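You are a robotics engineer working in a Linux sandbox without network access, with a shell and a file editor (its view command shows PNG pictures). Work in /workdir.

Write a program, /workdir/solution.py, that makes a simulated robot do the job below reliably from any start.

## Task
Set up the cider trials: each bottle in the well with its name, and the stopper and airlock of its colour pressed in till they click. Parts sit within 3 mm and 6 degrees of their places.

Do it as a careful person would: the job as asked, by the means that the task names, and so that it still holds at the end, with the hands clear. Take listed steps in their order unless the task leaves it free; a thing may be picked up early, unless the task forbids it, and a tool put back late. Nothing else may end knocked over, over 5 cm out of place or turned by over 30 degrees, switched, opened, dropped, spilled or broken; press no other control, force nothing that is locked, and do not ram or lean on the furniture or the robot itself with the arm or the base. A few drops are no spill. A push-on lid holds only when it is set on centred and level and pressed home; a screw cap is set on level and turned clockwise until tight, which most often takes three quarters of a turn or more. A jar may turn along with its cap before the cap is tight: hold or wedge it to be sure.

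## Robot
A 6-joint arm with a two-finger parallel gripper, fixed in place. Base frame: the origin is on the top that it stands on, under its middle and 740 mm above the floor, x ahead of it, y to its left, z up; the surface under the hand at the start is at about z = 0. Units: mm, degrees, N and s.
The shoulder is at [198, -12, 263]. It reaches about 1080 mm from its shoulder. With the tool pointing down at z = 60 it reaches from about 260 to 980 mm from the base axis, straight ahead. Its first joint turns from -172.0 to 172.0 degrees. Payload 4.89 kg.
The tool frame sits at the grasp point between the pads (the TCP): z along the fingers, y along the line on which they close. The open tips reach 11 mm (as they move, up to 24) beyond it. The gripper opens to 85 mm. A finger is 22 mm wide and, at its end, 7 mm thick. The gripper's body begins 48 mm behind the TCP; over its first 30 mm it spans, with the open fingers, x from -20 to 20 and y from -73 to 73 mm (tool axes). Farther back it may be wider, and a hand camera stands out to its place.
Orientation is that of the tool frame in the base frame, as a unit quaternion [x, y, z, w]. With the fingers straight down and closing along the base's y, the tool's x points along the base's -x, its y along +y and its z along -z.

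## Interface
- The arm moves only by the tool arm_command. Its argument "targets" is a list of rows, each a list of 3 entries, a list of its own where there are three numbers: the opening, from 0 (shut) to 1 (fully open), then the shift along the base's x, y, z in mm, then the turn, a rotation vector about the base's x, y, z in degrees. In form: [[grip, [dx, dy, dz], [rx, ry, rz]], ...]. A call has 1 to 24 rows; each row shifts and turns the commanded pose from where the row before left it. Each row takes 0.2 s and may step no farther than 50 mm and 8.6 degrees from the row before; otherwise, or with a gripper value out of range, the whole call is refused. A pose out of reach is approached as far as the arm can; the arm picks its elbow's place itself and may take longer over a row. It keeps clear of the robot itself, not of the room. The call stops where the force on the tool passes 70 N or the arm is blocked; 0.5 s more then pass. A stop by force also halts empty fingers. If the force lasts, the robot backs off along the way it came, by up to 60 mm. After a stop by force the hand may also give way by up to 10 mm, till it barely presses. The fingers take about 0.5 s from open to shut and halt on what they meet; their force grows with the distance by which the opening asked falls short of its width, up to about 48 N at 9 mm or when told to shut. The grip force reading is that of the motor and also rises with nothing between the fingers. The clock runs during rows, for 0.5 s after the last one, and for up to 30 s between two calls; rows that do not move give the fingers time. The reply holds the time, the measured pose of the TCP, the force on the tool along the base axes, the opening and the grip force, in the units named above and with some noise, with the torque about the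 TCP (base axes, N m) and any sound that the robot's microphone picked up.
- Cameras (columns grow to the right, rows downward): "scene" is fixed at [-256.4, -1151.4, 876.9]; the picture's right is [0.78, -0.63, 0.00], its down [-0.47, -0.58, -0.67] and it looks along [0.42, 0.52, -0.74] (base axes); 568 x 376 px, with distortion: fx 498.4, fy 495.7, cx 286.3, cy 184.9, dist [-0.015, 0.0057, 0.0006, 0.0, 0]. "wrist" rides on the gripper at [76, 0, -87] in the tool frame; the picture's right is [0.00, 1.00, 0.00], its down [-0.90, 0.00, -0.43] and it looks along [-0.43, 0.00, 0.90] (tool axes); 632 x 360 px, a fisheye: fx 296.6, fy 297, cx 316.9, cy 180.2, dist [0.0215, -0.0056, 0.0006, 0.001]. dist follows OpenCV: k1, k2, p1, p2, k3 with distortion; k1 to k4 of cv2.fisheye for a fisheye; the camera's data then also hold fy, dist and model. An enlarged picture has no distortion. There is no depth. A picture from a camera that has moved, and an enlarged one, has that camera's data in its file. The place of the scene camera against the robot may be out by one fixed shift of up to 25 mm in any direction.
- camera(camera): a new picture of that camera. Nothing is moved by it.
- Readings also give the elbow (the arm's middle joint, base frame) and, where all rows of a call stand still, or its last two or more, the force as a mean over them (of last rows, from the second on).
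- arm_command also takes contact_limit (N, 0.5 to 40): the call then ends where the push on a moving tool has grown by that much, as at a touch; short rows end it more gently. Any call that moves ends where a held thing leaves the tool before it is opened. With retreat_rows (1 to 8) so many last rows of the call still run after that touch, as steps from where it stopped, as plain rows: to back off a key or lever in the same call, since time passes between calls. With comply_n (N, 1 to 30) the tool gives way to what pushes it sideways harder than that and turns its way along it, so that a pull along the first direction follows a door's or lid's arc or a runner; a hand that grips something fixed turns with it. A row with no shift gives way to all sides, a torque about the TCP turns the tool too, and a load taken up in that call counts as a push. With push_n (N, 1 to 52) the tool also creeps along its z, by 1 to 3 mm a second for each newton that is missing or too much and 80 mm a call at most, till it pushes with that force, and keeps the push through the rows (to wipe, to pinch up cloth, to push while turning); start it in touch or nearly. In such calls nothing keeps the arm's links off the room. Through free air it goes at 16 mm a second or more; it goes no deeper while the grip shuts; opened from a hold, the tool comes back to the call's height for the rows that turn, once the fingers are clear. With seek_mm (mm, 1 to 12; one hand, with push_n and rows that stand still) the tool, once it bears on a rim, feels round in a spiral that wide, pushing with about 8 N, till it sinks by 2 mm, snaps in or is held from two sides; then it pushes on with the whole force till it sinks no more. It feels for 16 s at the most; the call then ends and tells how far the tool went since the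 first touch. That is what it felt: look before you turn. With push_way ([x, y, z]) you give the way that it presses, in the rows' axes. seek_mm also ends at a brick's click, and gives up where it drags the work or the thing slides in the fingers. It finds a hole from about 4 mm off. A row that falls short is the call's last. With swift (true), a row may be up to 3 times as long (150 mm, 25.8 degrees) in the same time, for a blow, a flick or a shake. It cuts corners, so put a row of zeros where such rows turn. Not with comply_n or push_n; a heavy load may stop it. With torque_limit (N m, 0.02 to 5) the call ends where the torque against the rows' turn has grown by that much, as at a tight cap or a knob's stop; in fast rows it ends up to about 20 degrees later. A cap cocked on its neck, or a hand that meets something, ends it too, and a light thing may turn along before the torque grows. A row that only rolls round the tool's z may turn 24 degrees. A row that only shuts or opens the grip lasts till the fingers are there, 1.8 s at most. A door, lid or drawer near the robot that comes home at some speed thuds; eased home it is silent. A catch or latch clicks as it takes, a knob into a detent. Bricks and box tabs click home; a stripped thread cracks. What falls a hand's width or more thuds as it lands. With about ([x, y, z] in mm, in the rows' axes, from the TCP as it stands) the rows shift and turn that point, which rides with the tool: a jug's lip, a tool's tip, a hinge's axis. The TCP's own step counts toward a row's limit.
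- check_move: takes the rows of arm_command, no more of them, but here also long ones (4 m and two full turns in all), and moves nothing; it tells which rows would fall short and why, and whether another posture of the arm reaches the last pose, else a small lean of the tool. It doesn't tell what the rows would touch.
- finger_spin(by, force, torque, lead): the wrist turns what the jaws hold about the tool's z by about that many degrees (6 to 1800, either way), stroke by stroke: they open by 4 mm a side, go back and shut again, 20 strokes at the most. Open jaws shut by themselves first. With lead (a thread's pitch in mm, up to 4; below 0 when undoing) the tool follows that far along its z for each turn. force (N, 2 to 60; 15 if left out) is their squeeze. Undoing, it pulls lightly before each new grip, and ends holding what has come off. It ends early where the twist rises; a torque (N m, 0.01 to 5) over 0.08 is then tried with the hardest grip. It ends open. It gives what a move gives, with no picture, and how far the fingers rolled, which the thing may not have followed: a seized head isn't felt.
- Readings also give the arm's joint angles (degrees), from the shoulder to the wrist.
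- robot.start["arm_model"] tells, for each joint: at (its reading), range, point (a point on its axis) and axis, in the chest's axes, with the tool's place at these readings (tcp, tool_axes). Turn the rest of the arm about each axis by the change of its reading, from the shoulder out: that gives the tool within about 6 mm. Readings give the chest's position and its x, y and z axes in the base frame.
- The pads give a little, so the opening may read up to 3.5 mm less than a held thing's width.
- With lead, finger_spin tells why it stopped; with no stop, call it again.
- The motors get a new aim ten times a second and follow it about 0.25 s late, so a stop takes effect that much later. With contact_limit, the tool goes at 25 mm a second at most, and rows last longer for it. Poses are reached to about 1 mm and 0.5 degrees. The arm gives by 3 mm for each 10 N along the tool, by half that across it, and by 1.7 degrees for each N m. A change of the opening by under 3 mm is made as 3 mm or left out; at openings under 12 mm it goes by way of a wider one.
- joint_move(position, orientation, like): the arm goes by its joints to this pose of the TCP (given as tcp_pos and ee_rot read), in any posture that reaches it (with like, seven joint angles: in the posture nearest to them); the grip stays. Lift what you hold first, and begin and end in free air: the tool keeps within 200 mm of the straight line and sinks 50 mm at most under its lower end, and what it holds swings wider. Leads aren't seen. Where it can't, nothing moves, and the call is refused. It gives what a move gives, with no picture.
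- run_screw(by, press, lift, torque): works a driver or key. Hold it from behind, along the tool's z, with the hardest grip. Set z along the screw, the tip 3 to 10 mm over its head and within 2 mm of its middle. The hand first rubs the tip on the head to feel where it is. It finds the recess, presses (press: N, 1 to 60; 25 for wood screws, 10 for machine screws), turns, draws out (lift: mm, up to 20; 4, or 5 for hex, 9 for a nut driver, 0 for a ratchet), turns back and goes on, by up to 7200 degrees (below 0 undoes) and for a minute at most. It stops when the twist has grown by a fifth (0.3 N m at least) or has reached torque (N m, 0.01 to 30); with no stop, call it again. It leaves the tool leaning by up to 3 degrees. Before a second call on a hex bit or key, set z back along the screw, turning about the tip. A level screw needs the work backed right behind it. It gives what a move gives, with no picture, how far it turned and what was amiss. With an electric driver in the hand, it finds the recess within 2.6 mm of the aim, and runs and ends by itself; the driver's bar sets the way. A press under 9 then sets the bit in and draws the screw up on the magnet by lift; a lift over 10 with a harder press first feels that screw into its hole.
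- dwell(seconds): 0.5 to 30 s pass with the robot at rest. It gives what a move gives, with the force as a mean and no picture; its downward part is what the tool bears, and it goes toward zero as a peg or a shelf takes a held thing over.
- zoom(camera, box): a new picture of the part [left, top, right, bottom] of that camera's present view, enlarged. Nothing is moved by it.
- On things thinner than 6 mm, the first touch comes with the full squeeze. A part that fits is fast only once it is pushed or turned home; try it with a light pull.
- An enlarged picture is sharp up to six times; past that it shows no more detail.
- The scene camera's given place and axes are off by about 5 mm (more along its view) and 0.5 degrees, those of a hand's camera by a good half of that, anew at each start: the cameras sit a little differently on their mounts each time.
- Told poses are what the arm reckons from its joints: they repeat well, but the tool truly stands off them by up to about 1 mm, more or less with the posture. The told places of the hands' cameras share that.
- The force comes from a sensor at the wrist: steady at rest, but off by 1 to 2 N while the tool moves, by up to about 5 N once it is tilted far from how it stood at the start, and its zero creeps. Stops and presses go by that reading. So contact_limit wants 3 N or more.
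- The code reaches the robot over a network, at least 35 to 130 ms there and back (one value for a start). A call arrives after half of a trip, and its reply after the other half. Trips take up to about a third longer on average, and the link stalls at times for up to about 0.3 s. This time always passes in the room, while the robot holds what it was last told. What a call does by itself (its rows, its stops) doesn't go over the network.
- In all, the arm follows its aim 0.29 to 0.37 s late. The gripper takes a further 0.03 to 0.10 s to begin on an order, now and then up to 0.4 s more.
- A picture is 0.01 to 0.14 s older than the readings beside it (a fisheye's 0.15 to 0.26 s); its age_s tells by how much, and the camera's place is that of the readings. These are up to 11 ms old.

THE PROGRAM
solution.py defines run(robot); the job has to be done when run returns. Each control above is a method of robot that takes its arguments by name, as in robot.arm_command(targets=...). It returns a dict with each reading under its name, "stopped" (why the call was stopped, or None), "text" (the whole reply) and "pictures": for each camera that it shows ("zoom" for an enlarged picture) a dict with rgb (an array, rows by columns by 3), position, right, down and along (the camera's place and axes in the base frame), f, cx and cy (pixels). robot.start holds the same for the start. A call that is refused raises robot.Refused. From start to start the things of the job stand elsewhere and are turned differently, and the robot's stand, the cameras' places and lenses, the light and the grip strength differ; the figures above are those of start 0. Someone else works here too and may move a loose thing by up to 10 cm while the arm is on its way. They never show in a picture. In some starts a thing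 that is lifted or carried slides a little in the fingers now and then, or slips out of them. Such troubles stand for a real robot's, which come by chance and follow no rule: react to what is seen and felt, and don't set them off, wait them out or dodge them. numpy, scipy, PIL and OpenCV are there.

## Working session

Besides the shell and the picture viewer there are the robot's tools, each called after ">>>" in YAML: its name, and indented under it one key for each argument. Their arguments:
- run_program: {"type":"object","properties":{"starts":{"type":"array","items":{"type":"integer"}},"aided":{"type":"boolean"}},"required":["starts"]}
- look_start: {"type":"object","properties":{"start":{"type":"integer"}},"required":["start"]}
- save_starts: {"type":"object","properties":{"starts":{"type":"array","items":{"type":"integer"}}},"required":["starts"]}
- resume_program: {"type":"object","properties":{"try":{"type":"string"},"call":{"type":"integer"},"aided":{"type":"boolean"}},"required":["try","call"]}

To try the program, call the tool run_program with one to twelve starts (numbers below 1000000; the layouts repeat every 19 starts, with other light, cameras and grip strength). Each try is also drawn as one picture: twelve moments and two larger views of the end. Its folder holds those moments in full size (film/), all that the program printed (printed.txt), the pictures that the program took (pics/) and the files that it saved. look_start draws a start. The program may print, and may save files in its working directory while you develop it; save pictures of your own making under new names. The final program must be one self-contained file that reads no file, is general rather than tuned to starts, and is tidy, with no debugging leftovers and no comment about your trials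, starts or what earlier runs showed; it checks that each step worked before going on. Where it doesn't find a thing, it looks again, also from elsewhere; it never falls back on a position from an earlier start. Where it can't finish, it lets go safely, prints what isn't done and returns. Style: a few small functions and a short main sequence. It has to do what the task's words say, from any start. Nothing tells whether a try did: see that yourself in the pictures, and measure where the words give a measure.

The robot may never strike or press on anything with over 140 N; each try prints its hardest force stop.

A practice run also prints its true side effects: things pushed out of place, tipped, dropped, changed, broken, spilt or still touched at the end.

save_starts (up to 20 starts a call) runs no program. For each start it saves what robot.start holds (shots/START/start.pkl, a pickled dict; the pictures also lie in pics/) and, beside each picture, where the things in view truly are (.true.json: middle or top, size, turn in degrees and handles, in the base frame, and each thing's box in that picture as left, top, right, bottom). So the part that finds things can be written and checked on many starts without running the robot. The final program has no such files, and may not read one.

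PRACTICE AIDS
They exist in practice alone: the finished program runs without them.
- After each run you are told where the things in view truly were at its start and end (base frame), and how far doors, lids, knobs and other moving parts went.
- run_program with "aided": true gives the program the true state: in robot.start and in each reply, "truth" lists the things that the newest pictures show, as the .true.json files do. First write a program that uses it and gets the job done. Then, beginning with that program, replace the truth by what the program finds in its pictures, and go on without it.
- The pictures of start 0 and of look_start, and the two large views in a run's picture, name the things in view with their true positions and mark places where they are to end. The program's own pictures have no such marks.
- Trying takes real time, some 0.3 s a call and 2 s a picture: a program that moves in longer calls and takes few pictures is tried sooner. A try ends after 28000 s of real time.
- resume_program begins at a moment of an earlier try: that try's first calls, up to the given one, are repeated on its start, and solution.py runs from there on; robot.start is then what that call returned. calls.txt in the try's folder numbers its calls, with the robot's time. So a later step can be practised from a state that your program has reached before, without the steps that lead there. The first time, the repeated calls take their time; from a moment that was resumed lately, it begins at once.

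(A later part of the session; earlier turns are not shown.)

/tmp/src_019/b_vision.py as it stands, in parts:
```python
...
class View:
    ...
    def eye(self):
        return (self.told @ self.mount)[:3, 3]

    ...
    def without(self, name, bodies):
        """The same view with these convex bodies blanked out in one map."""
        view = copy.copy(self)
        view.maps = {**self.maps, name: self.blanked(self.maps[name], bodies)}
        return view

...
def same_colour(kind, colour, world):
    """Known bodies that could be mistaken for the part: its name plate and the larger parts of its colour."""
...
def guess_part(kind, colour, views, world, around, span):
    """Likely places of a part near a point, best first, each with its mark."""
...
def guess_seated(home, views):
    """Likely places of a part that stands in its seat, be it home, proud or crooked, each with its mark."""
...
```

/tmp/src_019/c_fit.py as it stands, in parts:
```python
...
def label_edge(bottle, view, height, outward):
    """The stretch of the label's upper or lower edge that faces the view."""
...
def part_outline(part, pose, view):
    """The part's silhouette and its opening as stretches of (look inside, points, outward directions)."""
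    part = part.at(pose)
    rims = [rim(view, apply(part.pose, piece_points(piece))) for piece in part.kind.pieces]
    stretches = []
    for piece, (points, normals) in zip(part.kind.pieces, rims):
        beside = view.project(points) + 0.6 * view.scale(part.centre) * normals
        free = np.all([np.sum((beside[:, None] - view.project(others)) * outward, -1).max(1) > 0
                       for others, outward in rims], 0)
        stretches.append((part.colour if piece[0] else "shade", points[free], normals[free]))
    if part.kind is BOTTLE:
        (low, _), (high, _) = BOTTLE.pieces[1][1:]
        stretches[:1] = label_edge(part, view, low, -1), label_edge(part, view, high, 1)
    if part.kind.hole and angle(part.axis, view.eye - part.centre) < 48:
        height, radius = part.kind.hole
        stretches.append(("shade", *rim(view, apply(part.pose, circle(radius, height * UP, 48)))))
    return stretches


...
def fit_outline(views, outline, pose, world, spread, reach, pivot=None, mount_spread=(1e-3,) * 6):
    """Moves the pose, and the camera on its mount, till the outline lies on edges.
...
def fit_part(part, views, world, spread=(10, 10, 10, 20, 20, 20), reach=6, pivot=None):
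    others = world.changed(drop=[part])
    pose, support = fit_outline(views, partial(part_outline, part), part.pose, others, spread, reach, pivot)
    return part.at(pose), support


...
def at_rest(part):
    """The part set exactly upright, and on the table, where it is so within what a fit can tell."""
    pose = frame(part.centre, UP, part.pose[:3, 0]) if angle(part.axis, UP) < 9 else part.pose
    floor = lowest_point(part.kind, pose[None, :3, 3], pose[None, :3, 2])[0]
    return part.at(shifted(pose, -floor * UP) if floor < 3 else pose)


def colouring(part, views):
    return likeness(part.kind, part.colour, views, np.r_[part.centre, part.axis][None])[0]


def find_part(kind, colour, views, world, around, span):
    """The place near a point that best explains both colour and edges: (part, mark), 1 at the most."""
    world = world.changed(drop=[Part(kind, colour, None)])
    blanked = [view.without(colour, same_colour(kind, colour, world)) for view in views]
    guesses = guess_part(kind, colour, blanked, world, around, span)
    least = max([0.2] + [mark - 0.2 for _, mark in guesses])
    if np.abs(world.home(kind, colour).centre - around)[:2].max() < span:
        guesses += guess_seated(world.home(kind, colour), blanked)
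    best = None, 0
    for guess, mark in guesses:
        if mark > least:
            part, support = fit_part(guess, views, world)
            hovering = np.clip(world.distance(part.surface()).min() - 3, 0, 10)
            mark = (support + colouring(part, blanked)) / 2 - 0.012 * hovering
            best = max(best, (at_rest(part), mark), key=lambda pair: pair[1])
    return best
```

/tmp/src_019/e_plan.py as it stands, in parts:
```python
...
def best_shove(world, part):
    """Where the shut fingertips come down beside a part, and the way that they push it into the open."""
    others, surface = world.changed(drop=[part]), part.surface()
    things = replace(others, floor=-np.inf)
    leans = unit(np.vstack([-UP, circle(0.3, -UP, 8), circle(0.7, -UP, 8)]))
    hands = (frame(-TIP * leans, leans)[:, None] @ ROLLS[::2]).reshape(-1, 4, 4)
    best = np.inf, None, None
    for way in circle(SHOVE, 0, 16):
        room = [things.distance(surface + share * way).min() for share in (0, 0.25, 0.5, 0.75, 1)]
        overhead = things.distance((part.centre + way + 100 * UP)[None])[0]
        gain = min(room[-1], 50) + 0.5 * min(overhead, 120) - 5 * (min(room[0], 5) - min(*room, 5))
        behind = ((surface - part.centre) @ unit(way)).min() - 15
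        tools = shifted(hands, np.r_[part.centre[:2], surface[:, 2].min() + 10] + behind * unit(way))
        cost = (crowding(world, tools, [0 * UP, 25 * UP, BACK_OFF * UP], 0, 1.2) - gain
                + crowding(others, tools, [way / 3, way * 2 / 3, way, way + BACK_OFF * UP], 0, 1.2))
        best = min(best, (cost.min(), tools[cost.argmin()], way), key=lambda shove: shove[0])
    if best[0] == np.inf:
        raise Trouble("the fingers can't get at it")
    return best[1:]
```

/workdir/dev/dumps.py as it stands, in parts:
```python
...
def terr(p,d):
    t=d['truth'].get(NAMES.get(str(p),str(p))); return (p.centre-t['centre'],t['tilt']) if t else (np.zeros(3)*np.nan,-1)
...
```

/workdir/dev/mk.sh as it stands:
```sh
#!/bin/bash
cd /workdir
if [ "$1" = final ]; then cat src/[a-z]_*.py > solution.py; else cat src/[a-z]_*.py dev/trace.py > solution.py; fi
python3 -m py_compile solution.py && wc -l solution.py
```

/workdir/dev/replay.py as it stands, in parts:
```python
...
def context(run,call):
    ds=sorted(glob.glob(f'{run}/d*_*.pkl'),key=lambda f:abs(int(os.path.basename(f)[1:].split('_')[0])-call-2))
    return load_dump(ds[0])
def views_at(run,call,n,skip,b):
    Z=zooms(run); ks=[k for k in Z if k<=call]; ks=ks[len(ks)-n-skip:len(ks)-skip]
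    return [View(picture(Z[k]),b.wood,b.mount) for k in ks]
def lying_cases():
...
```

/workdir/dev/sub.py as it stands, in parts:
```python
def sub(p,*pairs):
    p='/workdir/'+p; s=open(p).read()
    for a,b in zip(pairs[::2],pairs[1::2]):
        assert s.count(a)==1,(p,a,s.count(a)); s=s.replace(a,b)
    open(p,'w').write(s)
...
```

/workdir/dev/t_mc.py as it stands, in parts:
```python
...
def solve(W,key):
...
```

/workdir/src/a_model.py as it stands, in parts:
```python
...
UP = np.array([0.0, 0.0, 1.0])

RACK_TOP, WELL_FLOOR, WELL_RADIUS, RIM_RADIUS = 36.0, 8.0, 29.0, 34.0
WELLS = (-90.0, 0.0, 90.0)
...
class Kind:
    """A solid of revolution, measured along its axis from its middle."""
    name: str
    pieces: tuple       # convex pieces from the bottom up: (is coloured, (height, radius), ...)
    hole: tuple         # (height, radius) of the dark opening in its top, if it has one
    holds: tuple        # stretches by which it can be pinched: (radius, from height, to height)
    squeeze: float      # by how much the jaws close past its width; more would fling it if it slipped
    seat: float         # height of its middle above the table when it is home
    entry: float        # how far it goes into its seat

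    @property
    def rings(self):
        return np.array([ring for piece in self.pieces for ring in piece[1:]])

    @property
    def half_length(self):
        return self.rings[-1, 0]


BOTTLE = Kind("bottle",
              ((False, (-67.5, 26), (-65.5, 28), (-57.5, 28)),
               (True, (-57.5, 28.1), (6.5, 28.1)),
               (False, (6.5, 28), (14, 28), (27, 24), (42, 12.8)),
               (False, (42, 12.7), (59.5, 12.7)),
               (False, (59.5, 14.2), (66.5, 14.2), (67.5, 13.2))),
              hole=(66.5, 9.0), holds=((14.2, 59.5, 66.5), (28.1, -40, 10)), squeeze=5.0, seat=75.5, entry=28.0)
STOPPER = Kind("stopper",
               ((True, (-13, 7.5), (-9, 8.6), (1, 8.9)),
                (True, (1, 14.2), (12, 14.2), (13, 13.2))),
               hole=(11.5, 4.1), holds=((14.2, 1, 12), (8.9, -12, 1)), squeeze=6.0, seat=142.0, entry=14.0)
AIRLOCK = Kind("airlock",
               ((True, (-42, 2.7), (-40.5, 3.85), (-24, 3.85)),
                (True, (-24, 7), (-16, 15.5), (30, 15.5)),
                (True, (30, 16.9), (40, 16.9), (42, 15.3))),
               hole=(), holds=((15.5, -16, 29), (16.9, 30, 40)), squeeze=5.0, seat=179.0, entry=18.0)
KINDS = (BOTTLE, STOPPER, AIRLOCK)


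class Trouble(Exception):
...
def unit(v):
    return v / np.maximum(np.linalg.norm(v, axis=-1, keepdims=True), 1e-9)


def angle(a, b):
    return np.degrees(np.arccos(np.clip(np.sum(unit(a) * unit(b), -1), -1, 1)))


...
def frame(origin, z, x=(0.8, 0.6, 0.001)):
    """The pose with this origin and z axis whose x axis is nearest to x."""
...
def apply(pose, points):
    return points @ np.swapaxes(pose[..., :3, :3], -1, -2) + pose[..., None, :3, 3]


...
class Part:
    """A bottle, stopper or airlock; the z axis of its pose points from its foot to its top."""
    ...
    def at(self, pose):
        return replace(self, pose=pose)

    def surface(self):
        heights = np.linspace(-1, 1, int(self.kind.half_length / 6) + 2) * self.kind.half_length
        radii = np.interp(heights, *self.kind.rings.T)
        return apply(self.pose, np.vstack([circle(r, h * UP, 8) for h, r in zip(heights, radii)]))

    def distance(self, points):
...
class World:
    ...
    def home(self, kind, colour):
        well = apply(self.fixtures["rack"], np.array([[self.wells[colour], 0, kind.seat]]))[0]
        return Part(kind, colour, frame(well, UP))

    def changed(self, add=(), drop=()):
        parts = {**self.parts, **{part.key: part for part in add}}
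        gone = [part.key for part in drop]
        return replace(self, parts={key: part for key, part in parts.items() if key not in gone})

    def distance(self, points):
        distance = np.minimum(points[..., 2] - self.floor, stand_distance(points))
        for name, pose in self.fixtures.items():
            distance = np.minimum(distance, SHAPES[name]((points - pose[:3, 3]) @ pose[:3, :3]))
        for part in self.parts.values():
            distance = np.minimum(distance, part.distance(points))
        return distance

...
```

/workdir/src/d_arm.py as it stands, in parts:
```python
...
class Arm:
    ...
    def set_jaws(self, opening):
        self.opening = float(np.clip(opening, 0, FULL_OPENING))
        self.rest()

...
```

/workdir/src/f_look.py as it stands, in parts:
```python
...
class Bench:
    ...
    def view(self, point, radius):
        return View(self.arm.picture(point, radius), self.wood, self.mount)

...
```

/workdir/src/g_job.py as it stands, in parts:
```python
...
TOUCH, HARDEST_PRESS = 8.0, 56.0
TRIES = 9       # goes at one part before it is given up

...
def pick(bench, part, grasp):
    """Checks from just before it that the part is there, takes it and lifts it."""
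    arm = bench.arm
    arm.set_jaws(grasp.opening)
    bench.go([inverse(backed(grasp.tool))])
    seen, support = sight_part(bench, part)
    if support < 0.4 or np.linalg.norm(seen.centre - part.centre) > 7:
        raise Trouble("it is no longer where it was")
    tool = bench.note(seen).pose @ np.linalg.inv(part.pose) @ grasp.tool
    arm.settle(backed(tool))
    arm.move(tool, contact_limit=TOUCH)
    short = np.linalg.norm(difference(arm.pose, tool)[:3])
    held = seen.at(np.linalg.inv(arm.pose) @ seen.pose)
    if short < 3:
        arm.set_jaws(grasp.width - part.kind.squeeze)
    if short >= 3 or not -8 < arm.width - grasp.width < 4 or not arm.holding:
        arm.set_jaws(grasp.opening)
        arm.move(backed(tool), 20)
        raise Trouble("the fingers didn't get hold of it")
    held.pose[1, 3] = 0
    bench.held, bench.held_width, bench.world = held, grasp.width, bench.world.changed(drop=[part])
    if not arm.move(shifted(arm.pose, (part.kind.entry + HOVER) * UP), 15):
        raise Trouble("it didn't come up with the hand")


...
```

```bash
cd /workdir && export PYTHONPATH=dev:$PYTHONPATH OPENBLAS_NUM_THREADS=1; cat > /tmp/ed.py <<'EOF'
from sub import *
sub('src/a_model.py',
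"    squeeze: float      # by how much the jaws close past its width; more would fling it if it slipped\n","",
"(28.1, -40, 10)), squeeze=5.0, seat","(28.1, -40, 10)), seat",
"(8.9, -12, 1)), squeeze=6.0, seat","(8.9, -12, 1)), seat",
"(16.9, 30, 40)), squeeze=5.0, seat","(16.9, 30, 40)), seat",
"KINDS = (BOTTLE, STOPPER, AIRLOCK)\n","KINDS = (BOTTLE, STOPPER, AIRLOCK)\nLABEL = BOTTLE.pieces[1][1][0], BOTTLE.pieces[1][2][0]      # heights of its lower and upper edge\n",
"RACK_TOP, WELL_FLOOR,","TABLE_FRONT = -430.0      # in the frame of the rack, as the wells and plates are\nRACK_TOP, WELL_FLOOR,")
sub('src/g_job.py',
"        arm.set_jaws(grasp.width - part.kind.squeeze)\n","        arm.set_jaws(grasp.width - max(SQUEEZE, grasp.width / 7))\n",
"TRIES = 9 ","SQUEEZE = 6.0   # how far the jaws close past a part's width; a full squeeze would fling it if it slipped\nTRIES = 9 ")
sub('src/c_fit.py',
"""        (low, _), (high, _) = BOTTLE.pieces[1][1:]
        stretches[:1] = label_edge(part, view, low, -1), label_edge(part, view, high, 1)
""","""        stretches[:1] = label_edge(part, view, LABEL[0], -1), label_edge(part, view, LABEL[1], 1)
""",
"def find_part(",'''def right_way_round(bottle, views, world):
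    """A lying bottle's label fits both ways round: gives the one of the two whose glass lies on edges."""
    def glass(pose, view):
        return [stretch for stretch in part_outline(bottle, pose, view) if stretch[0] == "shade"]

    twin, _ = fit_part(bottle.at(frame(bottle.centre + sum(LABEL) * bottle.axis, -bottle.axis)), views, world)
    return max(bottle, twin, key=lambda part: fit_outline(views, glass, part.pose, world, (1,) * 6, 3)[1])


def find_part(''',
"""            part, support = fit_part(guess, views, world)
""","""            if kind is BOTTLE and angle(guess.axis, UP) > 60:
                guess = right_way_round(fit_part(guess, views, world)[0], views, world)
            part, support = fit_part(guess, views, world)
""")
sub('src/e_plan.py',
"""        gain = min(room[-1], 50) + 0.5 * min(overhead, 120) - 5 * (min(room[0], 5) - min(*room, 5))
""","""        brink = apply(np.linalg.inv(world.fixtures["rack"]), surface + way)[:, 1].min() - TABLE_FRONT
        gain = min(room[-1], 50) + 0.5 * min(overhead, 120) + min(brink, 170) - 5 * (min(room[0], 5) - min(*room, 5))
""")
EOF
python3 /tmp/ed.py; cat > dev/t_twin2.py <<'EOF'
from replay import *
for run,call,c,mark,e,close in lying_cases():
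    b,_,d=context(run,call); V=views_at(run,call,2,1,b) if close else views_at(run,call,5,0,b); t=time.process_time()
    if close:
        A=np.array([(np.eye(3)-np.outer(a,a)) for a in [unit(v.told[:3,:3]@np.r_[(np.array(v.rgb.shape[1::-1])/2-v.middle)/v.focal,1]) for v in V]])
        around=np.linalg.solve(A.sum(0),sum(a@v.eye for a,v in zip(A,V)))
        part,m=find_part(BOTTLE,c,V,b.world,around,35)
    else: part,m=find_part(BOTTLE,c,V,b.world,b.world.fixtures['rack'][:3,3],520)
    print(os.path.basename(run),call,c,mark,e,'->',f'{m:.2f}',terr(part,d)[0],close,f'{time.process_time()-t:.1f}s')
EOF
python3 dev/t_twin2.py
```

```text
022_start13 90 green 0.32 [-4.  -0.8  0.9] -> 0.31 [-4.47 -0.25  0.82] False 13.7s
022_start13 95 green 0.59 [-1.5  3.5  0.6] -> 0.54 [-0.36  1.29  4.8 ] True 7.4s
022_start16 74 yellow 0.57 [-3.7  0.6 -1. ] -> 0.59 [-3.25  0.51 -0.84] False 6.4s
022_start16 84 yellow 0.64 [-2.2  1.2 -3.2] -> 0.63 [-2.02  1.23 -3.09] True 5.9s
022_start16 145 yellow 0.54 [-3.3  0.8  0.8] -> 0.55 [-3.25  0.86  0.77] False 14.4s
022_start16 150 yellow 0.67 [-2.7 -0.4  0.1] -> 0.68 [-2.31 -0.17  0.14] True 5.8s
022_start2 95 red 0.53 [ 2.  -0.7  0.2] -> 0.54 [ 2.2  -0.76  0.76] False 10.0s
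022_start2 95 yellow 0.53 [0.9 1.2 2.2] -> 0.55 [0.81 1.26 2.18] False 14.5s
022_start2 100 yellow 0.68 [ 0.4 -0.5  0.2] -> 0.69 [ 0.35 -0.44  0.18] True 9.0s
022_start2 124 red 0.68 [ 0.1 -0.  -0.8] -> 0.69 [ 0.11 -0.36 -0.75] True 2.8s
022_start4 90 green 0.51 [ 27.1 -30.2   0.3] -> 0.52 [ 27.23 -30.34   0.9 ] False 12.1s
022_start4 95 green 0.58 [0.7 1.8 1.1] -> 0.57 [0.71 1.62 1.14] True 9.3s
028_start21 118 green 0.51 [43.3 12.7  0.7] -> 0.59 [0.72 1.02 0.11] False 15.5s
028_start21 143 green 0.62 [0.1 0.8 0.1] -> 0.63 [0.15 0.92 0.15] True 11.4s
028_start21 156 green 0.68 [44.7 13.4  0.7] -> 0.67 [-0.73  0.75  0.69] True 5.9s
028_start26 69 yellow 0.58 [-0.4 -0.3  0.6] -> 0.58 [-0.45 -0.28  0.66] False 4.9s
028_start26 96 yellow 0.59 [0.1 0.6 1. ] -> 0.59 [0.16 0.8  0.6 ] True 8.4s
028_start26 110 yellow 0.55 [ 0.2 -0.   0.8] -> 0.62 [ 0.8  -1.61  0.11] True 4.6s
028_start29 48 green 0.5 [0.8 1.8 0.7] -> 0.47 [0.58 1.77 0.66] False 5.6s
028_start29 95 green 0.57 [ 1.2 -0.   1.2] -> 0.56 [ 0.85 -0.08  1.15] True 5.8s
028_start34 71 yellow 0.45 [0.7 0.4 0.5] -> 0.46 [0.5  1.05 0.45] False 10.7s
028_start34 99 yellow 0.56 [0.2 0.6 1.1] -> 0.57 [0.11 0.62 1.08] True 7.5s
028_start36 46 green 0.51 [ 34.7 -39.1  -2.3] -> 0.51 [ 0.52 -0.91 -1.88] False 15.5s
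028_start36 56 green 0.48 [ 27.5 -29.6  -4.9] -> 0.52 [-1.16  0.34 -0.6 ] True 5.2s
```

```bash
cd /workdir && export PYTHONPATH=dev:$PYTHONPATH OPENBLAS_NUM_THREADS=1; python3 - <<'EOF'
s=open('src/c_fit.py').read()
i=s.index('def find_part(')
s=s[:i]+'''def find_part(kind, colour, views, world, around, span):
    """The place near a point that best explains both colour and edges: (part, mark), 1 at the most."""
    def fitted(guess):
        part, support = fit_part(guess, views, world)
        hovering = np.clip(world.distance(part.surface()).min() - 3, 0, 10)
        return at_rest(part), (support + colouring(part, blanked)) / 2 - 0.012 * hovering

    world = world.changed(drop=[Part(kind, colour, None)])
    blanked = [view.without(colour, same_colour(kind, colour, world)) for view in views]
    guesses = guess_part(kind, colour, blanked, world, around, span)
    least = max([0.2] + [mark - 0.2 for _, mark in guesses])
    if np.abs(world.home(kind, colour).centre - around)[:2].max() < span:
        guesses += guess_seated(world.home(kind, colour), blanked)
    fits = [fitted(guess) for guess, mark in guesses if mark > least]
    part, mark = max(fits, key=lambda pair: pair[1], default=(None, 0))
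    if fits and kind is BOTTLE and angle(part.axis, UP) > 60:
        return fitted(right_way_round(part, views, world))
    return part, mark
'''
open('src/c_fit.py','w').write(s)
EOF
python3 dev/t_twin2.py; dev/mk.sh final
```

```text
022_start13 90 green 0.32 [-4.  -0.8  0.9] -> 0.39 [ 0.44 -1.47  0.12] False 5.0s
022_start13 95 green 0.59 [-1.5  3.5  0.6] -> 0.54 [-0.63  0.47  3.66] True 2.7s
022_start16 74 yellow 0.57 [-3.7  0.6 -1. ] -> 0.57 [-3.24  0.54 -1.17] False 3.7s
022_start16 84 yellow 0.64 [-2.2  1.2 -3.2] -> 0.63 [-2.14  1.26 -3.07] True 2.3s
022_start16 145 yellow 0.54 [-3.3  0.8  0.8] -> 0.54 [-3.3   0.8   0.76] False 5.3s
022_start16 150 yellow 0.67 [-2.7 -0.4  0.1] -> 0.60 [-3.74  0.96  0.71] True 2.2s
022_start2 95 red 0.53 [ 2.  -0.7  0.2] -> 0.54 [ 2.11 -0.63  0.61] False 4.7s
022_start2 95 yellow 0.53 [0.9 1.2 2.2] -> 0.53 [0.98 1.71 2.15] False 4.9s
022_start2 100 yellow 0.68 [ 0.4 -0.5  0.2] -> 0.68 [ 0.39 -0.52  0.22] True 2.9s
022_start2 124 red 0.68 [ 0.1 -0.  -0.8] -> 0.70 [ 0.11 -0.28 -0.92] True 1.8s
022_start4 90 green 0.51 [ 27.1 -30.2   0.3] -> 0.52 [ 27.32 -30.46   1.06] False 4.4s
022_start4 95 green 0.58 [0.7 1.8 1.1] -> 0.56 [0.74 1.58 1.16] True 2.9s
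028_start21 118 green 0.51 [43.3 12.7  0.7] -> 0.58 [0.6  0.92 0.23] False 5.5s
028_start21 143 green 0.62 [0.1 0.8 0.1] -> 0.63 [0.13 0.88 0.14] True 3.3s
028_start21 156 green 0.68 [44.7 13.4  0.7] -> 0.66 [-0.9   0.79  0.65] True 2.2s
028_start26 69 yellow 0.58 [-0.4 -0.3  0.6] -> 0.57 [-0.41 -0.33  0.66] False 3.4s
028_start26 96 yellow 0.59 [0.1 0.6 1. ] -> 0.58 [0.15 0.69 0.61] True 2.8s
028_start26 110 yellow 0.55 [ 0.2 -0.   0.8] -> 0.56 [ 0.54 -0.15  0.88] True 1.9s
028_start29 48 green 0.5 [0.8 1.8 0.7] -> 0.47 [1.16 2.48 0.58] False 3.2s
028_start29 95 green 0.57 [ 1.2 -0.   1.2] -> 0.55 [ 1.46 -0.25  1.17] True 2.2s
028_start34 71 yellow 0.45 [0.7 0.4 0.5] -> 0.45 [0.72 0.46 0.48] False 4.3s
028_start34 99 yellow 0.56 [0.2 0.6 1.1] -> 0.55 [0.39 0.57 1.13] True 2.6s
028_start36 46 green 0.51 [ 34.7 -39.1  -2.3] -> 0.50 [ 0.54 -0.67 -1.81] False 5.9s
028_start36 56 green 0.48 [ 27.5 -29.6  -4.9] -> 0.51 [-1.29 -0.05 -1.34] True 2.4s
1561 solution.py
```

```bash
cd /workdir && dev/mk.sh
```

```text
1644 solution.py
```

>>> run_program:
  starts: [38,39,40,41,42,43,44,45,46,47,48,49]

```text
start 38: the program ran to its end; ended at 495 s after 276 calls; force stops 0; side effects: none; picture: runs/029_start38/film.png
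truly, at the start (base frame, mm): sweet cider bottle middle [158.0, -330.0, 68.0], turned -150.0 degrees; dry cider bottle middle [-74.0, -581.0, 68.0], turned 91.0 degrees; perry bottle middle [27.0, -545.0, 68.0], turned -41.0 degrees; red stopper middle [179.0, -725.0, 12.0], turned -139.0 degrees; red airlock middle [226.0, -591.0, 16.0], turned -116.0 degrees; yellow stopper middle [273.0, -792.0, 13.0], turned 53.0 degrees; yellow airlock middle [256.0, -936.0, 16.0], turned 52.0 degrees; green stopper middle [255.0, -684.0, 13.0], turned -54.0 degrees; green airlock middle [-2.0, -792.0, 16.0], turned -89.0 degrees
truly, at the end (base frame, mm): sweet cider bottle middle [155.0, -459.0, 76.0], turned -70.0 degrees; dry cider bottle middle [155.0, -550.0, 76.0], turned -129.0 degrees; perry bottle middle [155.0, -640.0, 76.0], turned -77.0 degrees; red stopper middle [155.0, -459.0, 142.0], turned 137.0 degrees; red airlock middle [155.0, -459.0, 179.0], turned 69.0 degrees; yellow stopper middle [155.0, -550.0, 142.0], turned -129.0 degrees; yellow airlock middle [155.0, -550.0, 179.0], turned -172.0 degrees; green stopper middle [155.0, -640.0, 142.0], turned 123.0 degrees; green airlock middle [155.0, -640.0, 179.0], turned -165.0 degrees
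calls 276 clock 494.7 cpu 81

start 39: the program ran to its end; ended at 600 s after 319 calls; force stops 0; side effects: none; picture: runs/029_start39/film.png
truly, at the start (base frame, mm): sweet cider bottle middle [379.0, -359.0, 68.0], turned 102.0 degrees; dry cider bottle middle [426.0, -263.0, 68.0], turned 77.0 degrees; perry bottle middle [138.0, -613.0, 68.0], turned 138.0 degrees; red stopper middle [222.0, -668.0, 13.0], turned -153.0 degrees; red airlock middle [363.0, -436.0, 16.0], turned 116.0 degrees; yellow stopper middle [192.0, -921.0, 13.0], turned 152.0 degrees; yellow airlock middle [135.0, -511.0, 16.0], turned 34.0 degrees; green stopper middle [376.0, -686.0, 13.0], turned 79.0 degrees; green airlock middle [124.0, -786.0, 16.0], turned -135.0 degrees; airlock board middle [235.0, -765.0, 13.0], turned -90.0 degrees
truly, at the end (base frame, mm): sweet cider bottle middle [256.0, -410.0, 76.0], turned 129.0 degrees; dry cider bottle middle [255.0, -499.0, 76.0], turned 105.0 degrees; perry bottle middle [255.0, -590.0, 76.0], turned -78.0 degrees; red stopper middle [256.0, -410.0, 142.0], turned 141.0 degrees; red airlock middle [256.0, -410.0, 179.0], turned -128.0 degrees; yellow stopper middle [255.0, -499.0, 142.0], turned -71.0 degrees; yellow airlock middle [255.0, -499.0, 179.0], turned -150.0 degrees; green stopper middle [255.0, -590.0, 142.0], turned -26.0 degrees; green airlock middle [255.0, -590.0, 179.0], turned -137.0 degrees
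green stopper: the fingers didn't get hold of it
red airlock: there is no free way for the arm
red airlock: the arm was stopped on its way
calls 319 clock 599.7 cpu 115

start 40: the program ran to its end; ended at 701 s after 370 calls; force stops 0; side effects: none; picture: runs/029_start40/film.png
truly, at the start (base frame, mm): sweet cider bottle middle [342.0, -202.0, 68.0], turned -107.0 degrees; dry cider bottle middle [347.0, -393.0, 68.0], turned 9.0 degrees; perry bottle middle [107.0, -399.0, 68.0], turned -124.0 degrees; red stopper middle [368.0, -471.0, 13.0], turned -19.0 degrees; red airlock middle [81.0, -557.0, 16.0], turned -126.0 degrees; yellow stopper middle [111.0, -473.0, 13.0], turned -33.0 degrees; yellow airlock middle [205.0, -494.0, 50.0], turned 160.0 degrees; green stopper middle [46.0, -703.0, 13.0], turned -42.0 degrees; green airlock middle [295.0, -682.0, 16.0], turned -147.0 degrees; airlock board middle [185.0, -665.0, 13.0], turned -90.0 degrees
truly, at the end (base frame, mm): sweet cider bottle middle [206.0, -310.0, 76.0], turned -38.0 degrees; dry cider bottle middle [206.0, -400.0, 76.0], turned 112.0 degrees; perry bottle middle [205.0, -490.0, 76.0], turned -16.0 degrees; red stopper middle [206.0, -310.0, 142.0], turned -62.0 degrees; red airlock middle [206.0, -310.0, 179.0], turned -55.0 degrees; yellow stopper middle [206.0, -400.0, 142.0], turned -117.0 degrees; yellow airlock middle [206.0, -400.0, 179.0], turned 173.0 degrees; green stopper middle [205.0, -490.0, 142.0], turned -31.0 degrees; green airlock middle [205.0, -490.0, 179.0], turned -122.0 degrees
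green stopper: the fingers didn't get hold of it
yellow airlock: the arm was stopped on its way
calls 370 clock 701.0 cpu 132

start 41: the program ran to its end; ended at 513 s after 268 calls; force stops 0; side effects: none; picture: runs/029_start41/film.png
truly, at the start (base frame, mm): sweet cider bottle middle [549.0, -216.0, 68.0], turned -22.0 degrees; dry cider bottle middle [403.0, -34.0, 68.0], turned -163.0 degrees; perry bottle middle [390.0, -427.0, 68.0], turned 18.0 degrees; red stopper middle [735.0, -324.0, 13.0], turned -29.0 degrees; red airlock middle [662.0, -613.0, 16.0], turned -144.0 degrees; yellow stopper middle [629.0, -247.0, 13.0], turned -77.0 degrees; yellow airlock middle [566.0, -570.0, 16.0], turned 108.0 degrees; green stopper middle [574.0, -473.0, 12.0], turned -28.0 degrees; green airlock middle [790.0, -576.0, 16.0], turned -104.0 degrees
truly, at the end (base frame, mm): sweet cider bottle middle [435.0, -215.0, 76.0], turned -113.0 degrees; dry cider bottle middle [498.0, -279.0, 76.0], turned -147.0 degrees; perry bottle middle [562.0, -342.0, 76.0], turned -120.0 degrees; red stopper middle [435.0, -215.0, 142.0], turned -177.0 degrees; red airlock middle [435.0, -215.0, 179.0], turned -135.0 degrees; yellow stopper middle [498.0, -279.0, 142.0], turned -87.0 degrees; yellow airlock middle [498.0, -279.0, 179.0], turned -115.0 degrees; green stopper middle [562.0, -342.0, 142.0], turned 60.0 degrees; green airlock middle [562.0, -342.0, 179.0], turned -90.0 degrees
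calls 268 clock 512.7 cpu 80

start 42: the program ran to its end; ended at 534 s after 284 calls; force stops 0; side effects: none; picture: runs/029_start42/film.png
truly, at the start (base frame, mm): sweet cider bottle middle [318.0, -265.0, 68.0], turned 5.0 degrees; dry cider bottle middle [211.0, -149.0, 68.0], turned -170.0 degrees; perry bottle middle [208.0, -317.0, 68.0], turned 137.0 degrees; red stopper middle [316.0, -531.0, 13.0], turned -48.0 degrees; red airlock middle [355.0, -853.0, 16.0], turned -52.0 degrees; yellow stopper middle [97.0, -868.0, 13.0], turned -159.0 degrees; yellow airlock middle [385.0, -537.0, 16.0], turned 89.0 degrees; green stopper middle [112.0, -514.0, 13.0], turned 80.0 degrees; green airlock middle [243.0, -896.0, 18.0], turned -153.0 degrees; demerara jar middle [585.0, -60.0, 63.0], turned -96.0 degrees; raisins jar middle [575.0, 60.0, 63.0], turned -82.0 degrees
truly, at the end (base frame, mm): sweet cider bottle middle [256.0, -410.0, 76.0], turned 113.0 degrees; dry cider bottle middle [255.0, -499.0, 76.0], turned -164.0 degrees; perry bottle middle [255.0, -590.0, 76.0], turned -78.0 degrees; red stopper middle [256.0, -410.0, 142.0], turned -47.0 degrees; red airlock middle [256.0, -410.0, 179.0], turned -16.0 degrees; yellow stopper middle [255.0, -499.0, 142.0], turned 176.0 degrees; yellow airlock middle [255.0, -499.0, 179.0], turned 75.0 degrees; green stopper middle [255.0, -590.0, 142.0], turned 18.0 degrees; green airlock middle [255.0, -590.0, 179.0], turned 77.0 degrees
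green bottle: it didn't come up with the hand
red airlock: there is no room for the hand there
calls 284 clock 533.5 cpu 102

start 43: the program ran to its end; ended at 442 s after 259 calls; force stops 0; side effects: none; picture: runs/029_start43/film.png
truly, at the start (base frame, mm): sweet cider bottle middle [144.0, -478.0, 68.0], turned -57.0 degrees; dry cider bottle middle [188.0, -366.0, 68.0], turned 24.0 degrees; perry bottle middle [470.0, -361.0, 68.0], turned -92.0 degrees; red stopper middle [180.0, -554.0, 13.0], turned -107.0 degrees; red airlock middle [169.0, -824.0, 16.0], turned -110.0 degrees; yellow stopper middle [412.0, -694.0, 13.0], turned -8.0 degrees; yellow airlock middle [245.0, -766.0, 16.0], turned -180.0 degrees; green stopper middle [298.0, -616.0, 13.0], turned 121.0 degrees; green airlock middle [373.0, -841.0, 16.0], turned -170.0 degrees
truly, at the end (base frame, mm): sweet cider bottle middle [305.0, -361.0, 76.0], turned -40.0 degrees; dry cider bottle middle [306.0, -449.0, 76.0], turned 45.0 degrees; perry bottle middle [306.0, -539.0, 76.0], turned -21.0 degrees; red stopper middle [305.0, -361.0, 142.0], turned -69.0 degrees; red airlock middle [305.0, -361.0, 179.0], turned 6.0 degrees; yellow stopper middle [306.0, -449.0, 142.0], turned -125.0 degrees; yellow airlock middle [306.0, -449.0, 179.0], turned -111.0 degrees; green stopper middle [306.0, -539.0, 142.0], turned 76.0 degrees; green airlock middle [306.0, -539.0, 179.0], turned -120.0 degrees
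calls 259 clock 441.4 cpu 78

start 44: the program ran to its end; ended at 452 s after 257 calls; force stops 0; side effects: none; picture: runs/029_start44/film.png
truly, at the start (base frame, mm): sweet cider bottle middle [152.0, -386.0, 68.0], turned 174.0 degrees; dry cider bottle middle [-36.0, -534.0, 68.0], turned -167.0 degrees; perry bottle middle [450.0, -418.0, 68.0], turned -134.0 degrees; red stopper middle [256.0, -823.0, 13.0], turned -1.0 degrees; red airlock middle [58.0, -912.0, 16.0], turned -39.0 degrees; yellow stopper middle [339.0, -710.0, 13.0], turned -122.0 degrees; yellow airlock middle [105.0, -758.0, 16.0], turned -85.0 degrees; green stopper middle [264.0, -913.0, 13.0], turned 154.0 degrees; green airlock middle [311.0, -815.0, 16.0], turned -121.0 degrees; airlock board middle [176.0, -863.0, 13.0], turned -88.0 degrees; leaflet middle [488.0, -852.0, 133.0], turned -92.0 degrees
truly, at the end (base frame, mm): sweet cider bottle middle [204.0, -509.0, 76.0], turned 48.0 degrees; dry cider bottle middle [205.0, -599.0, 76.0], turned -110.0 degrees; perry bottle middle [206.0, -690.0, 76.0], turned -9.0 degrees; red stopper middle [204.0, -509.0, 142.0], turned -36.0 degrees; red airlock middle [204.0, -509.0, 179.0], turned 89.0 degrees; yellow stopper middle [205.0, -599.0, 142.0], turned -174.0 degrees; yellow airlock middle [205.0, -599.0, 179.0], turned -159.0 degrees; green stopper middle [206.0, -690.0, 142.0], turned 52.0 degrees; green airlock middle [206.0, -690.0, 179.0], turned -165.0 degrees
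calls 257 clock 451.1 cpu 73

start 45: the program ran to its end; ended at 471 s after 264 calls; force stops 0; side effects: none; picture: runs/029_start45/film.png
truly, at the start (base frame, mm): sweet cider bottle middle [277.0, -516.0, 68.0], turned 85.0 degrees; dry cider bottle middle [9.0, -574.0, 68.0], turned -154.0 degrees; perry bottle middle [315.0, -379.0, 68.0], turned 109.0 degrees; red stopper middle [267.0, -584.0, 13.0], turned 21.0 degrees; red airlock middle [228.0, -714.0, 16.0], turned -163.0 degrees; yellow stopper middle [59.0, -676.0, 13.0], turned 17.0 degrees; yellow airlock middle [46.0, -764.0, 16.0], turned -117.0 degrees; green stopper middle [239.0, -918.0, 13.0], turned -145.0 degrees; green airlock middle [-3.0, -710.0, 16.0], turned 53.0 degrees; demerara jar middle [485.0, -110.0, 63.0], turned -96.0 degrees
truly, at the end (base frame, mm): sweet cider bottle middle [154.0, -460.0, 76.0], turned -41.0 degrees; dry cider bottle middle [156.0, -550.0, 76.0], turned -108.0 degrees; perry bottle middle [155.0, -641.0, 76.0], turned -155.0 degrees; red stopper middle [154.0, -460.0, 142.0], turned 76.0 degrees; red airlock middle [154.0, -460.0, 179.0], turned -173.0 degrees; yellow stopper middle [156.0, -550.0, 142.0], turned -153.0 degrees; yellow airlock middle [156.0, -550.0, 179.0], turned -165.0 degrees; green stopper middle [155.0, -641.0, 142.0], turned 113.0 degrees; green airlock middle [155.0, -641.0, 179.0], turned -151.0 degrees
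calls 264 clock 470.2 cpu 79

start 46: the program ran to its end; ended at 460 s after 256 calls; force stops 0; side effects: none; picture: runs/029_start46/film.png
truly, at the start (base frame, mm): sweet cider bottle middle [377.0, -248.0, 68.0], turned 1.0 degrees; dry cider bottle middle [80.0, -472.0, 68.0], turned -14.0 degrees; perry bottle middle [201.0, -470.0, 68.0], turned -147.0 degrees; red stopper middle [390.0, -790.0, 13.0], turned 91.0 degrees; red airlock middle [415.0, -590.0, 16.0], turned 141.0 degrees; yellow stopper middle [410.0, -933.0, 13.0], turned 10.0 degrees; yellow airlock middle [150.0, -624.0, 16.0], turned 47.0 degrees; green stopper middle [402.0, -514.0, 13.0], turned -8.0 degrees; green airlock middle [353.0, -968.0, 16.0], turned 0.0 degrees; demerara jar middle [635.0, -110.0, 63.0], turned -96.0 degrees; raisins jar middle [625.0, 10.0, 63.0], turned -82.0 degrees
truly, at the end (base frame, mm): sweet cider bottle middle [305.0, -460.0, 76.0], turned 105.0 degrees; dry cider bottle middle [305.0, -549.0, 76.0], turned 1.0 degrees; perry bottle middle [305.0, -639.0, 76.0], turned -8.0 degrees; red stopper middle [305.0, -460.0, 142.0], turned -26.0 degrees; red airlock middle [305.0, -460.0, 179.0], turned -171.0 degrees; yellow stopper middle [305.0, -549.0, 142.0], turned 136.0 degrees; yellow airlock middle [305.0, -549.0, 179.0], turned 88.0 degrees; green stopper middle [305.0, -639.0, 142.0], turned 67.0 degrees; green airlock middle [305.0, -639.0, 179.0], turned 176.0 degrees
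calls 256 clock 459.0 cpu 74

start 47: the program ran to its end; ended at 503 s after 288 calls; force stops 0; side effects: none; picture: runs/029_start47/film.png
truly, at the start (base frame, mm): sweet cider bottle middle [181.0, -317.0, 68.0], turned -174.0 degrees; dry cider bottle middle [91.0, -386.0, 68.0], turned 9.0 degrees; perry bottle middle [324.0, -431.0, 68.0], turned -138.0 degrees; red stopper middle [-75.0, -598.0, 13.0], turned -20.0 degrees; red airlock middle [179.0, -1011.0, 16.0], turned -63.0 degrees; yellow stopper middle [245.0, -676.0, 13.0], turned -39.0 degrees; yellow airlock middle [189.0, -892.0, 16.0], turned -84.0 degrees; green stopper middle [24.0, -593.0, 13.0], turned -88.0 degrees; green airlock middle [125.0, -814.0, 21.0], turned 81.0 degrees; demerara jar middle [485.0, -160.0, 63.0], turned -96.0 degrees
truly, at the end (base frame, mm): sweet cider bottle middle [155.0, -509.0, 76.0], turned -159.0 degrees; dry cider bottle middle [155.0, -600.0, 76.0], turned 65.0 degrees; perry bottle middle [155.0, -689.0, 76.0], turned -18.0 degrees; red stopper middle [155.0, -509.0, 142.0], turned 86.0 degrees; red airlock middle [155.0, -509.0, 179.0], turned 68.0 degrees; yellow stopper middle [155.0, -600.0, 142.0], turned -21.0 degrees; yellow airlock middle [155.0, -600.0, 179.0], turned -152.0 degrees; green stopper middle [155.0, -689.0, 142.0], turned 29.0 degrees; green airlock middle [155.0, -689.0, 179.0], turned -163.0 degrees
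calls 288 clock 502.4 cpu 84

start 48: the program ran to its end; ended at 550 s after 280 calls; force stops 0; side effects: none; picture: runs/029_start48/film.png
truly, at the start (base frame, mm): sweet cider bottle middle [274.0, -178.0, 68.0], turned -110.0 degrees; dry cider bottle middle [74.0, -342.0, 68.0], turned -136.0 degrees; perry bottle middle [329.0, -281.0, 68.0], turned -156.0 degrees; red stopper middle [291.0, -516.0, 13.0], turned -155.0 degrees; red airlock middle [278.0, -429.0, 16.0], turned 102.0 degrees; yellow stopper middle [-19.0, -554.0, 13.0], turned -12.0 degrees; yellow airlock middle [186.0, -558.0, 24.0], turned -71.0 degrees; green stopper middle [16.0, -421.0, 13.0], turned 32.0 degrees; green airlock middle [34.0, -641.0, 16.0], turned -109.0 degrees; airlock board middle [185.0, -665.0, 13.0], turned -90.0 degrees; leaflet middle [428.0, -752.0, 133.0], turned -92.0 degrees
truly, at the end (base frame, mm): sweet cider bottle middle [206.0, -309.0, 76.0], turned -102.0 degrees; dry cider bottle middle [204.0, -401.0, 76.0], turned -37.0 degrees; perry bottle middle [206.0, -489.0, 76.0], turned -126.0 degrees; red stopper middle [206.0, -309.0, 142.0], turned -28.0 degrees; red airlock middle [206.0, -309.0, 179.0], turned -36.0 degrees; yellow stopper middle [204.0, -401.0, 142.0], turned -93.0 degrees; yellow airlock middle [204.0, -401.0, 179.0], turned 35.0 degrees; green stopper middle [206.0, -489.0, 142.0], turned 169.0 degrees; green airlock middle [206.0, -489.0, 179.0], turned -116.0 degrees
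calls 280 clock 549.1 cpu 95

start 49: the program ran to its end; ended at 500 s after 269 calls; force stops 0; side effects: none; picture: runs/029_start49/film.png
truly, at the start (base frame, mm): sweet cider bottle middle [248.0, -382.0, 68.0], turned 180.0 degrees; dry cider bottle middle [373.0, -384.0, 68.0], turned -133.0 degrees; perry bottle middle [440.0, -96.0, 68.0], turned -169.0 degrees; red stopper middle [813.0, -473.0, 13.0], turned 137.0 degrees; red airlock middle [443.0, -347.0, 16.0], turned -41.0 degrees; yellow stopper middle [688.0, -582.0, 13.0], turned 64.0 degrees; yellow airlock middle [614.0, -275.0, 16.0], turned 148.0 degrees; green stopper middle [577.0, -366.0, 14.0], turned -180.0 degrees; green airlock middle [499.0, -450.0, 16.0], turned 172.0 degrees; leaflet middle [763.0, -186.0, 133.0], turned -36.0 degrees; demerara jar middle [385.0, 301.0, 63.0], turned -51.0 degrees
truly, at the end (base frame, mm): sweet cider bottle middle [399.0, -180.0, 76.0], turned 104.0 degrees; dry cider bottle middle [462.0, -244.0, 76.0], turned 6.0 degrees; perry bottle middle [527.0, -309.0, 76.0], turned 59.0 degrees; red stopper middle [399.0, -180.0, 142.0], turned -27.0 degrees; red airlock middle [399.0, -180.0, 179.0], turned -102.0 degrees; yellow stopper middle [462.0, -244.0, 142.0], turned -101.0 degrees; yellow airlock middle [462.0, -244.0, 179.0], turned 125.0 degrees; green stopper middle [527.0, -309.0, 142.0], turned -14.0 degrees; green airlock middle [527.0, -309.0, 179.0], turned -87.0 degrees
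calls 269 clock 499.6 cpu 89
```

```bash
cd /workdir; python3 dev/summ.py '029*' | cut -c1-230
```

```text
== 029_start38 snaps 6 Fsnap [16, 25, -2, 34, -4, 22]
   [21 32s] find_part green bottle 0.53 at[  23.7 -545.3   67.5] tilt0 
   [58 124s]   held [-18.2  -0.8  13.3  -0.3 -13.1   0.3] sup0.61 w28.5 g28.8  at[ 144.4 -571.6  135.3] tilt13
   [78 160s]   held [ 1.  -0.8 -4.1  0.2 -1.9 -0. ] sup0.68 w29.2 g38.7  at[ 153.2 -459.4  137.2] tilt2
   [146 267s] best_transfer red stopper c32 w28+16 phi40 tilt23 ASIDE 
   [160 295s] install red stopper done=False
   [198 365s] measure_seat [0. 0. 0.] sup0.00 
   [204 374s]     cmd {SEEK} [135.5, -648.5, 195.1] F [3.2, -3.7, 1.9] w 31.5 28.7  SANK went: [-0.8, -0.4, -14.4]
== 029_start39 snaps 6 Fsnap [-1, -1, -2, 35, 20, -3]
   [21 36s] find_part red bottle 0.48 at[ 380.3 -356.4   67.5] tilt0 
   [21 36s] find_part green bottle 0.50 at[ 138.1 -612.4   67.5] tilt0 
   [94 195s] pick TROUBLE the fingers didn't get hold of it
   [99 201s]   has_moved green stopper True 0.0  at[ 376.3 -684.8   13.5] tilt0
   [154 306s] best_transfer green stopper c41 w28+16 phi-70 tilt17 ASIDE 
   [169 339s] install green stopper done=False
   [183 367s] measure_seat [0.1 0.5 0. ] sup0.46 
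   [186 371s] measure_seat [-3.5 -0.4  0. ] sup0.40 
   [259 490s] hover TROUBLE there is no free way for the arm
   [283 539s]     cmd {} [66.3, -680.0, 290.9] F [0.0, 0.6, 0.0] w 25.5 0.0 thud stopped in row 6: the held thing left the tool 
   [283 539s] hover TROUBLE the arm was stopped on its way
== 029_start40 snaps 6 Fsnap [23, -2, 21, -6, 18, 32]
   [21 39s] find_part green bottle 0.44 at[ 107.6 -397.7   67.5] tilt0 
   [31 70s] best_transfer yellow airlock c29 w31+16 phi-80 tilt80 ASIDE 
   [46 103s] install green bottle done=False
   [106 242s]     cmd {SEEK} [200.9, -484.6, 148.7] F [0.5, -1.0, 4.5] w 29.1 44.5   went: [-4.1, 4.2, -1.6]
   [122 269s] pick TROUBLE the fingers didn't get hold of it
   [127 276s]   has_moved green stopper True 0.0  at[  47.2 -702.1   13.6] tilt0
   [191 385s] best_transfer green stopper NONE 
   [191 385s] best_transfer green stopper NONE 
   [191 385s] best_transfer green stopper c44 w18+16 phi110 tilt71 ASIDE 
   [202 413s]   held [0. 0. 0. 0. 0. 0.] sup0.00 w14.1 g12.5  at[ 345.8 -398.7   58.6] tilt90
   [207 421s] install green stopper done=False
   [212 427s] best_transfer green stopper NONE 
   [252 499s] measure_seat [0. 0. 0.] sup0.00 
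   [256 504s]   held [-3.9  0.2 -0.  -0.   0.9  0.2] sup0.45 w31.7 g30.5  at[ 205.7 -488.5  202.3] tilt1
   [256 504s] measure_seat [-0.   1.8  0. ] sup0.48 
   [275 537s]     cmd {} [293.8, -585.5, 281.3] F [0.0, 0.0, -1.4] w 25.3 0.1 thud stopped in row 6: the held thing left the tool 
   [275 537s] hover TROUBLE the arm was stopped on its way
   [314 609s] sight_part red airlock moved[-0.7  1.5 -0.4] sup0.38 at[ 204.9 -307.4  178.7] tilt0 
   [319 616s] best_transfer yellow airlock NONE 
   [319 616s] best_transfer yellow airlock c26 w31+16 phi-90 tilt16 ASIDE 
   [336 649s] install yellow airlock done=False
== 029_start41 snaps 6 Fsnap [-1, -2, 31, 25, 18, -5]
   [21 38s] find_part red bottle 0.47 at[ 547.  -217.4   67.5] tilt0 
   [21 38s] find_part yellow bottle 0.50 at[401.4 -35.4  70.6] tilt0 
   [21 38s] find_part green bottle 0.48 at[ 387.7 -427.8   67.5] tilt0 
   [89 185s] best_transfer green stopper c34 w28+16 phi-60 tilt6 ASIDE 
   [105 218s] install green stopper done=False
   [198 384s]     cmd {SEEK} [558.2, -362.1, 191.4] F [2.1, 0.0, 2.7] w 31.7 42.8  SANK went: [-0.1, -0.8, -13.2]
   [222 428s] measure_seat [0. 0. 0.] sup0.00 
   [230 455s]     cmd {SEEK} [488.7, -298.8, 195.9] F [4.7, 2.4, 6.2] w 32.0 42.2   went: [-3.0, -3.8, 0.0]
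   [253 493s] measure_seat [0. 0. 0.] sup0.00 
   [268 513s] sight_part green airlock moved[-1.1  0.8 -0.1] sup0.43 at[ 559.2 -342.5  179.6] tilt0 
== 029_start42 snaps 6 Fsnap [-1, 24, -1, 32, -1, 2]
   [21 35s] find_part red bottle 0.50 at[ 316.8 -264.9   67.5] tilt0 
   [21 35s] find_part yellow bottle 0.51 at[ 209.8 -148.    67.5] tilt0 
   [35 80s] pick TROUBLE it didn't come up with the hand
   [45 96s] find_part yellow bottle 0.48 at[ 209.8 -148.9   67.5] tilt0 
   [146 299s] measure_seat [0.7 0.7 0. ] sup0.46 
   [150 303s] measure_seat [3.8 1.1 0. ] sup0.46 
   [249 468s] hover TROUBLE there is no room for the hand there
   [272 514s]   held [-1.1  0.1  4.1  0.4  0.1 -0.9] sup0.80 w31.7 g22.7  at[ 248.9 -409.9  226.5] tilt1
== 029_start43 snaps 6 Fsnap [30, 18, -2, 24, -4, 29]
   [22 40s] find_part red bottle 0.50 at[ 142.7 -476.9   67.5] tilt0 
   [22 40s] find_part yellow bottle 0.52 at[ 187.1 -365.3   67.5] tilt0 
   [104 202s] measure_seat [0.6 0.2 0. ] sup0.46 
   [108 207s] measure_seat [0.2 0.5 0. ] sup0.41 
   [163 286s] measure_seat [-0.2 -0.   0. ] sup0.46 
   [238 416s] measure_seat [0. 0. 0.] sup0.00 
   [241 419s] measure_seat [0. 0. 0.] sup0.00 
   [257 441s] sight_part red airlock moved[ 0.1 -0.4 -0.3] sup0.47 at[ 303.7 -359.4  177.9] tilt0 
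   [259 441s] sight_part green airlock moved[ 1.2  1.4 -0.2] sup0.49 at[ 304.9 -537.6  177.8] tilt0 
== 029_start44 snaps 6 Fsnap [-2, 22, 23, 22, 31, 27]
   [21 36s] find_part green bottle 0.50 at[ 448.4 -420.    74.9] tilt0 
== 029_start45 snaps 6 Fsnap [30, 12, 29, 32, -7, 24]
   [21 35s] find_part red bottle 0.42 at[ 277.8 -516.5   67.5] tilt0 
   [21 35s] find_part yellow bottle 0.53 at[  10.  -574.    67.5] tilt0 
   [21 35s] find_part green bottle 0.43 at[ 317.9 -378.7   67.5] tilt0 
   [241 440s] measure_seat [0. 0. 0.] sup0.00 
== 029_start46 snaps 6 Fsnap [28, -1, 22, 34, 28, -2]
   [21 38s] find_part yellow bottle 0.53 at[  79.8 -472.7   67.5] tilt0 
   [21 38s] find_part green bottle 0.53 at[ 200.3 -470.2   67.5] tilt0 
   [177 330s] measure_seat [0. 0. 0.] sup0.00 
   [211 384s]   held [ 6.  -0.2  5.8  0.3 -1.4 -0.4] sup0.65 w31.7 g24.1  at[ 303.8 -551.6  218.2] tilt2
== 029_start47 snaps 6 Fsnap [19, 28, 21, 34, 33, 34]
   [21 33s] find_part green bottle 0.51 at[ 324.8 -427.9   67.5] tilt0 
   [121 222s]   has_moved red stopper True 0.09  at[ -74.5 -596.2   13. ] tilt0
== 029_start48 snaps 6 Fsnap [24, -2, 20, -3, 27, 21]
   [21 34s] find_part yellow bottle 0.47 at[  72.7 -340.3   67.5] tilt0 
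   [21 34s] find_part green bottle 0.51 at[ 328.6 -280.    67.5] tilt0 
   [65 133s] sight_part yellow bottle moved[-1.7 -4.2 -2.2] sup0.49 at[ 202.2 -402.9   73.2] tilt0 
   [106 229s]     cmd {SEEK} [209.1, -481.2, 173.2] F [-3.5, 3.5, 6.9] w 27.7 22.6   went: [4.9, -1.8, 0.2]
   [185 373s] measure_seat [0. 0. 0.] sup0.00 
   [198 391s] best_transfer yellow airlock NONE 
   [198 391s] best_transfer yellow airlock NONE 
   [204 417s] shove  (3.5s)
   [204 417s] install yellow airlock done=False
   [209 424s]   has_moved yellow airlock True 0.08  at[ 253.7 -555.9   20.8] tilt96
== 029_start49 snaps 6 Fsnap [24, 24, -2, 21, -2, 26]
   [21 38s] find_part red bottle 0.52 at[ 247.3 -381.1   67.5] tilt0 
   [21 38s] find_part green bottle 0.48 at[439.2 -93.7  67.5] tilt0 
   [84 171s] best_transfer green stopper c31 w28+16 phi30 tilt20 ASIDE (3.5s)
   [99 201s] install green stopper done=False
   [231 424s] best_transfer red airlock NONE 
   [231 424s] best_transfer red airlock NONE 
   [237 448s] shove  (3.4s)
   [237 448s] install red airlock done=False
```

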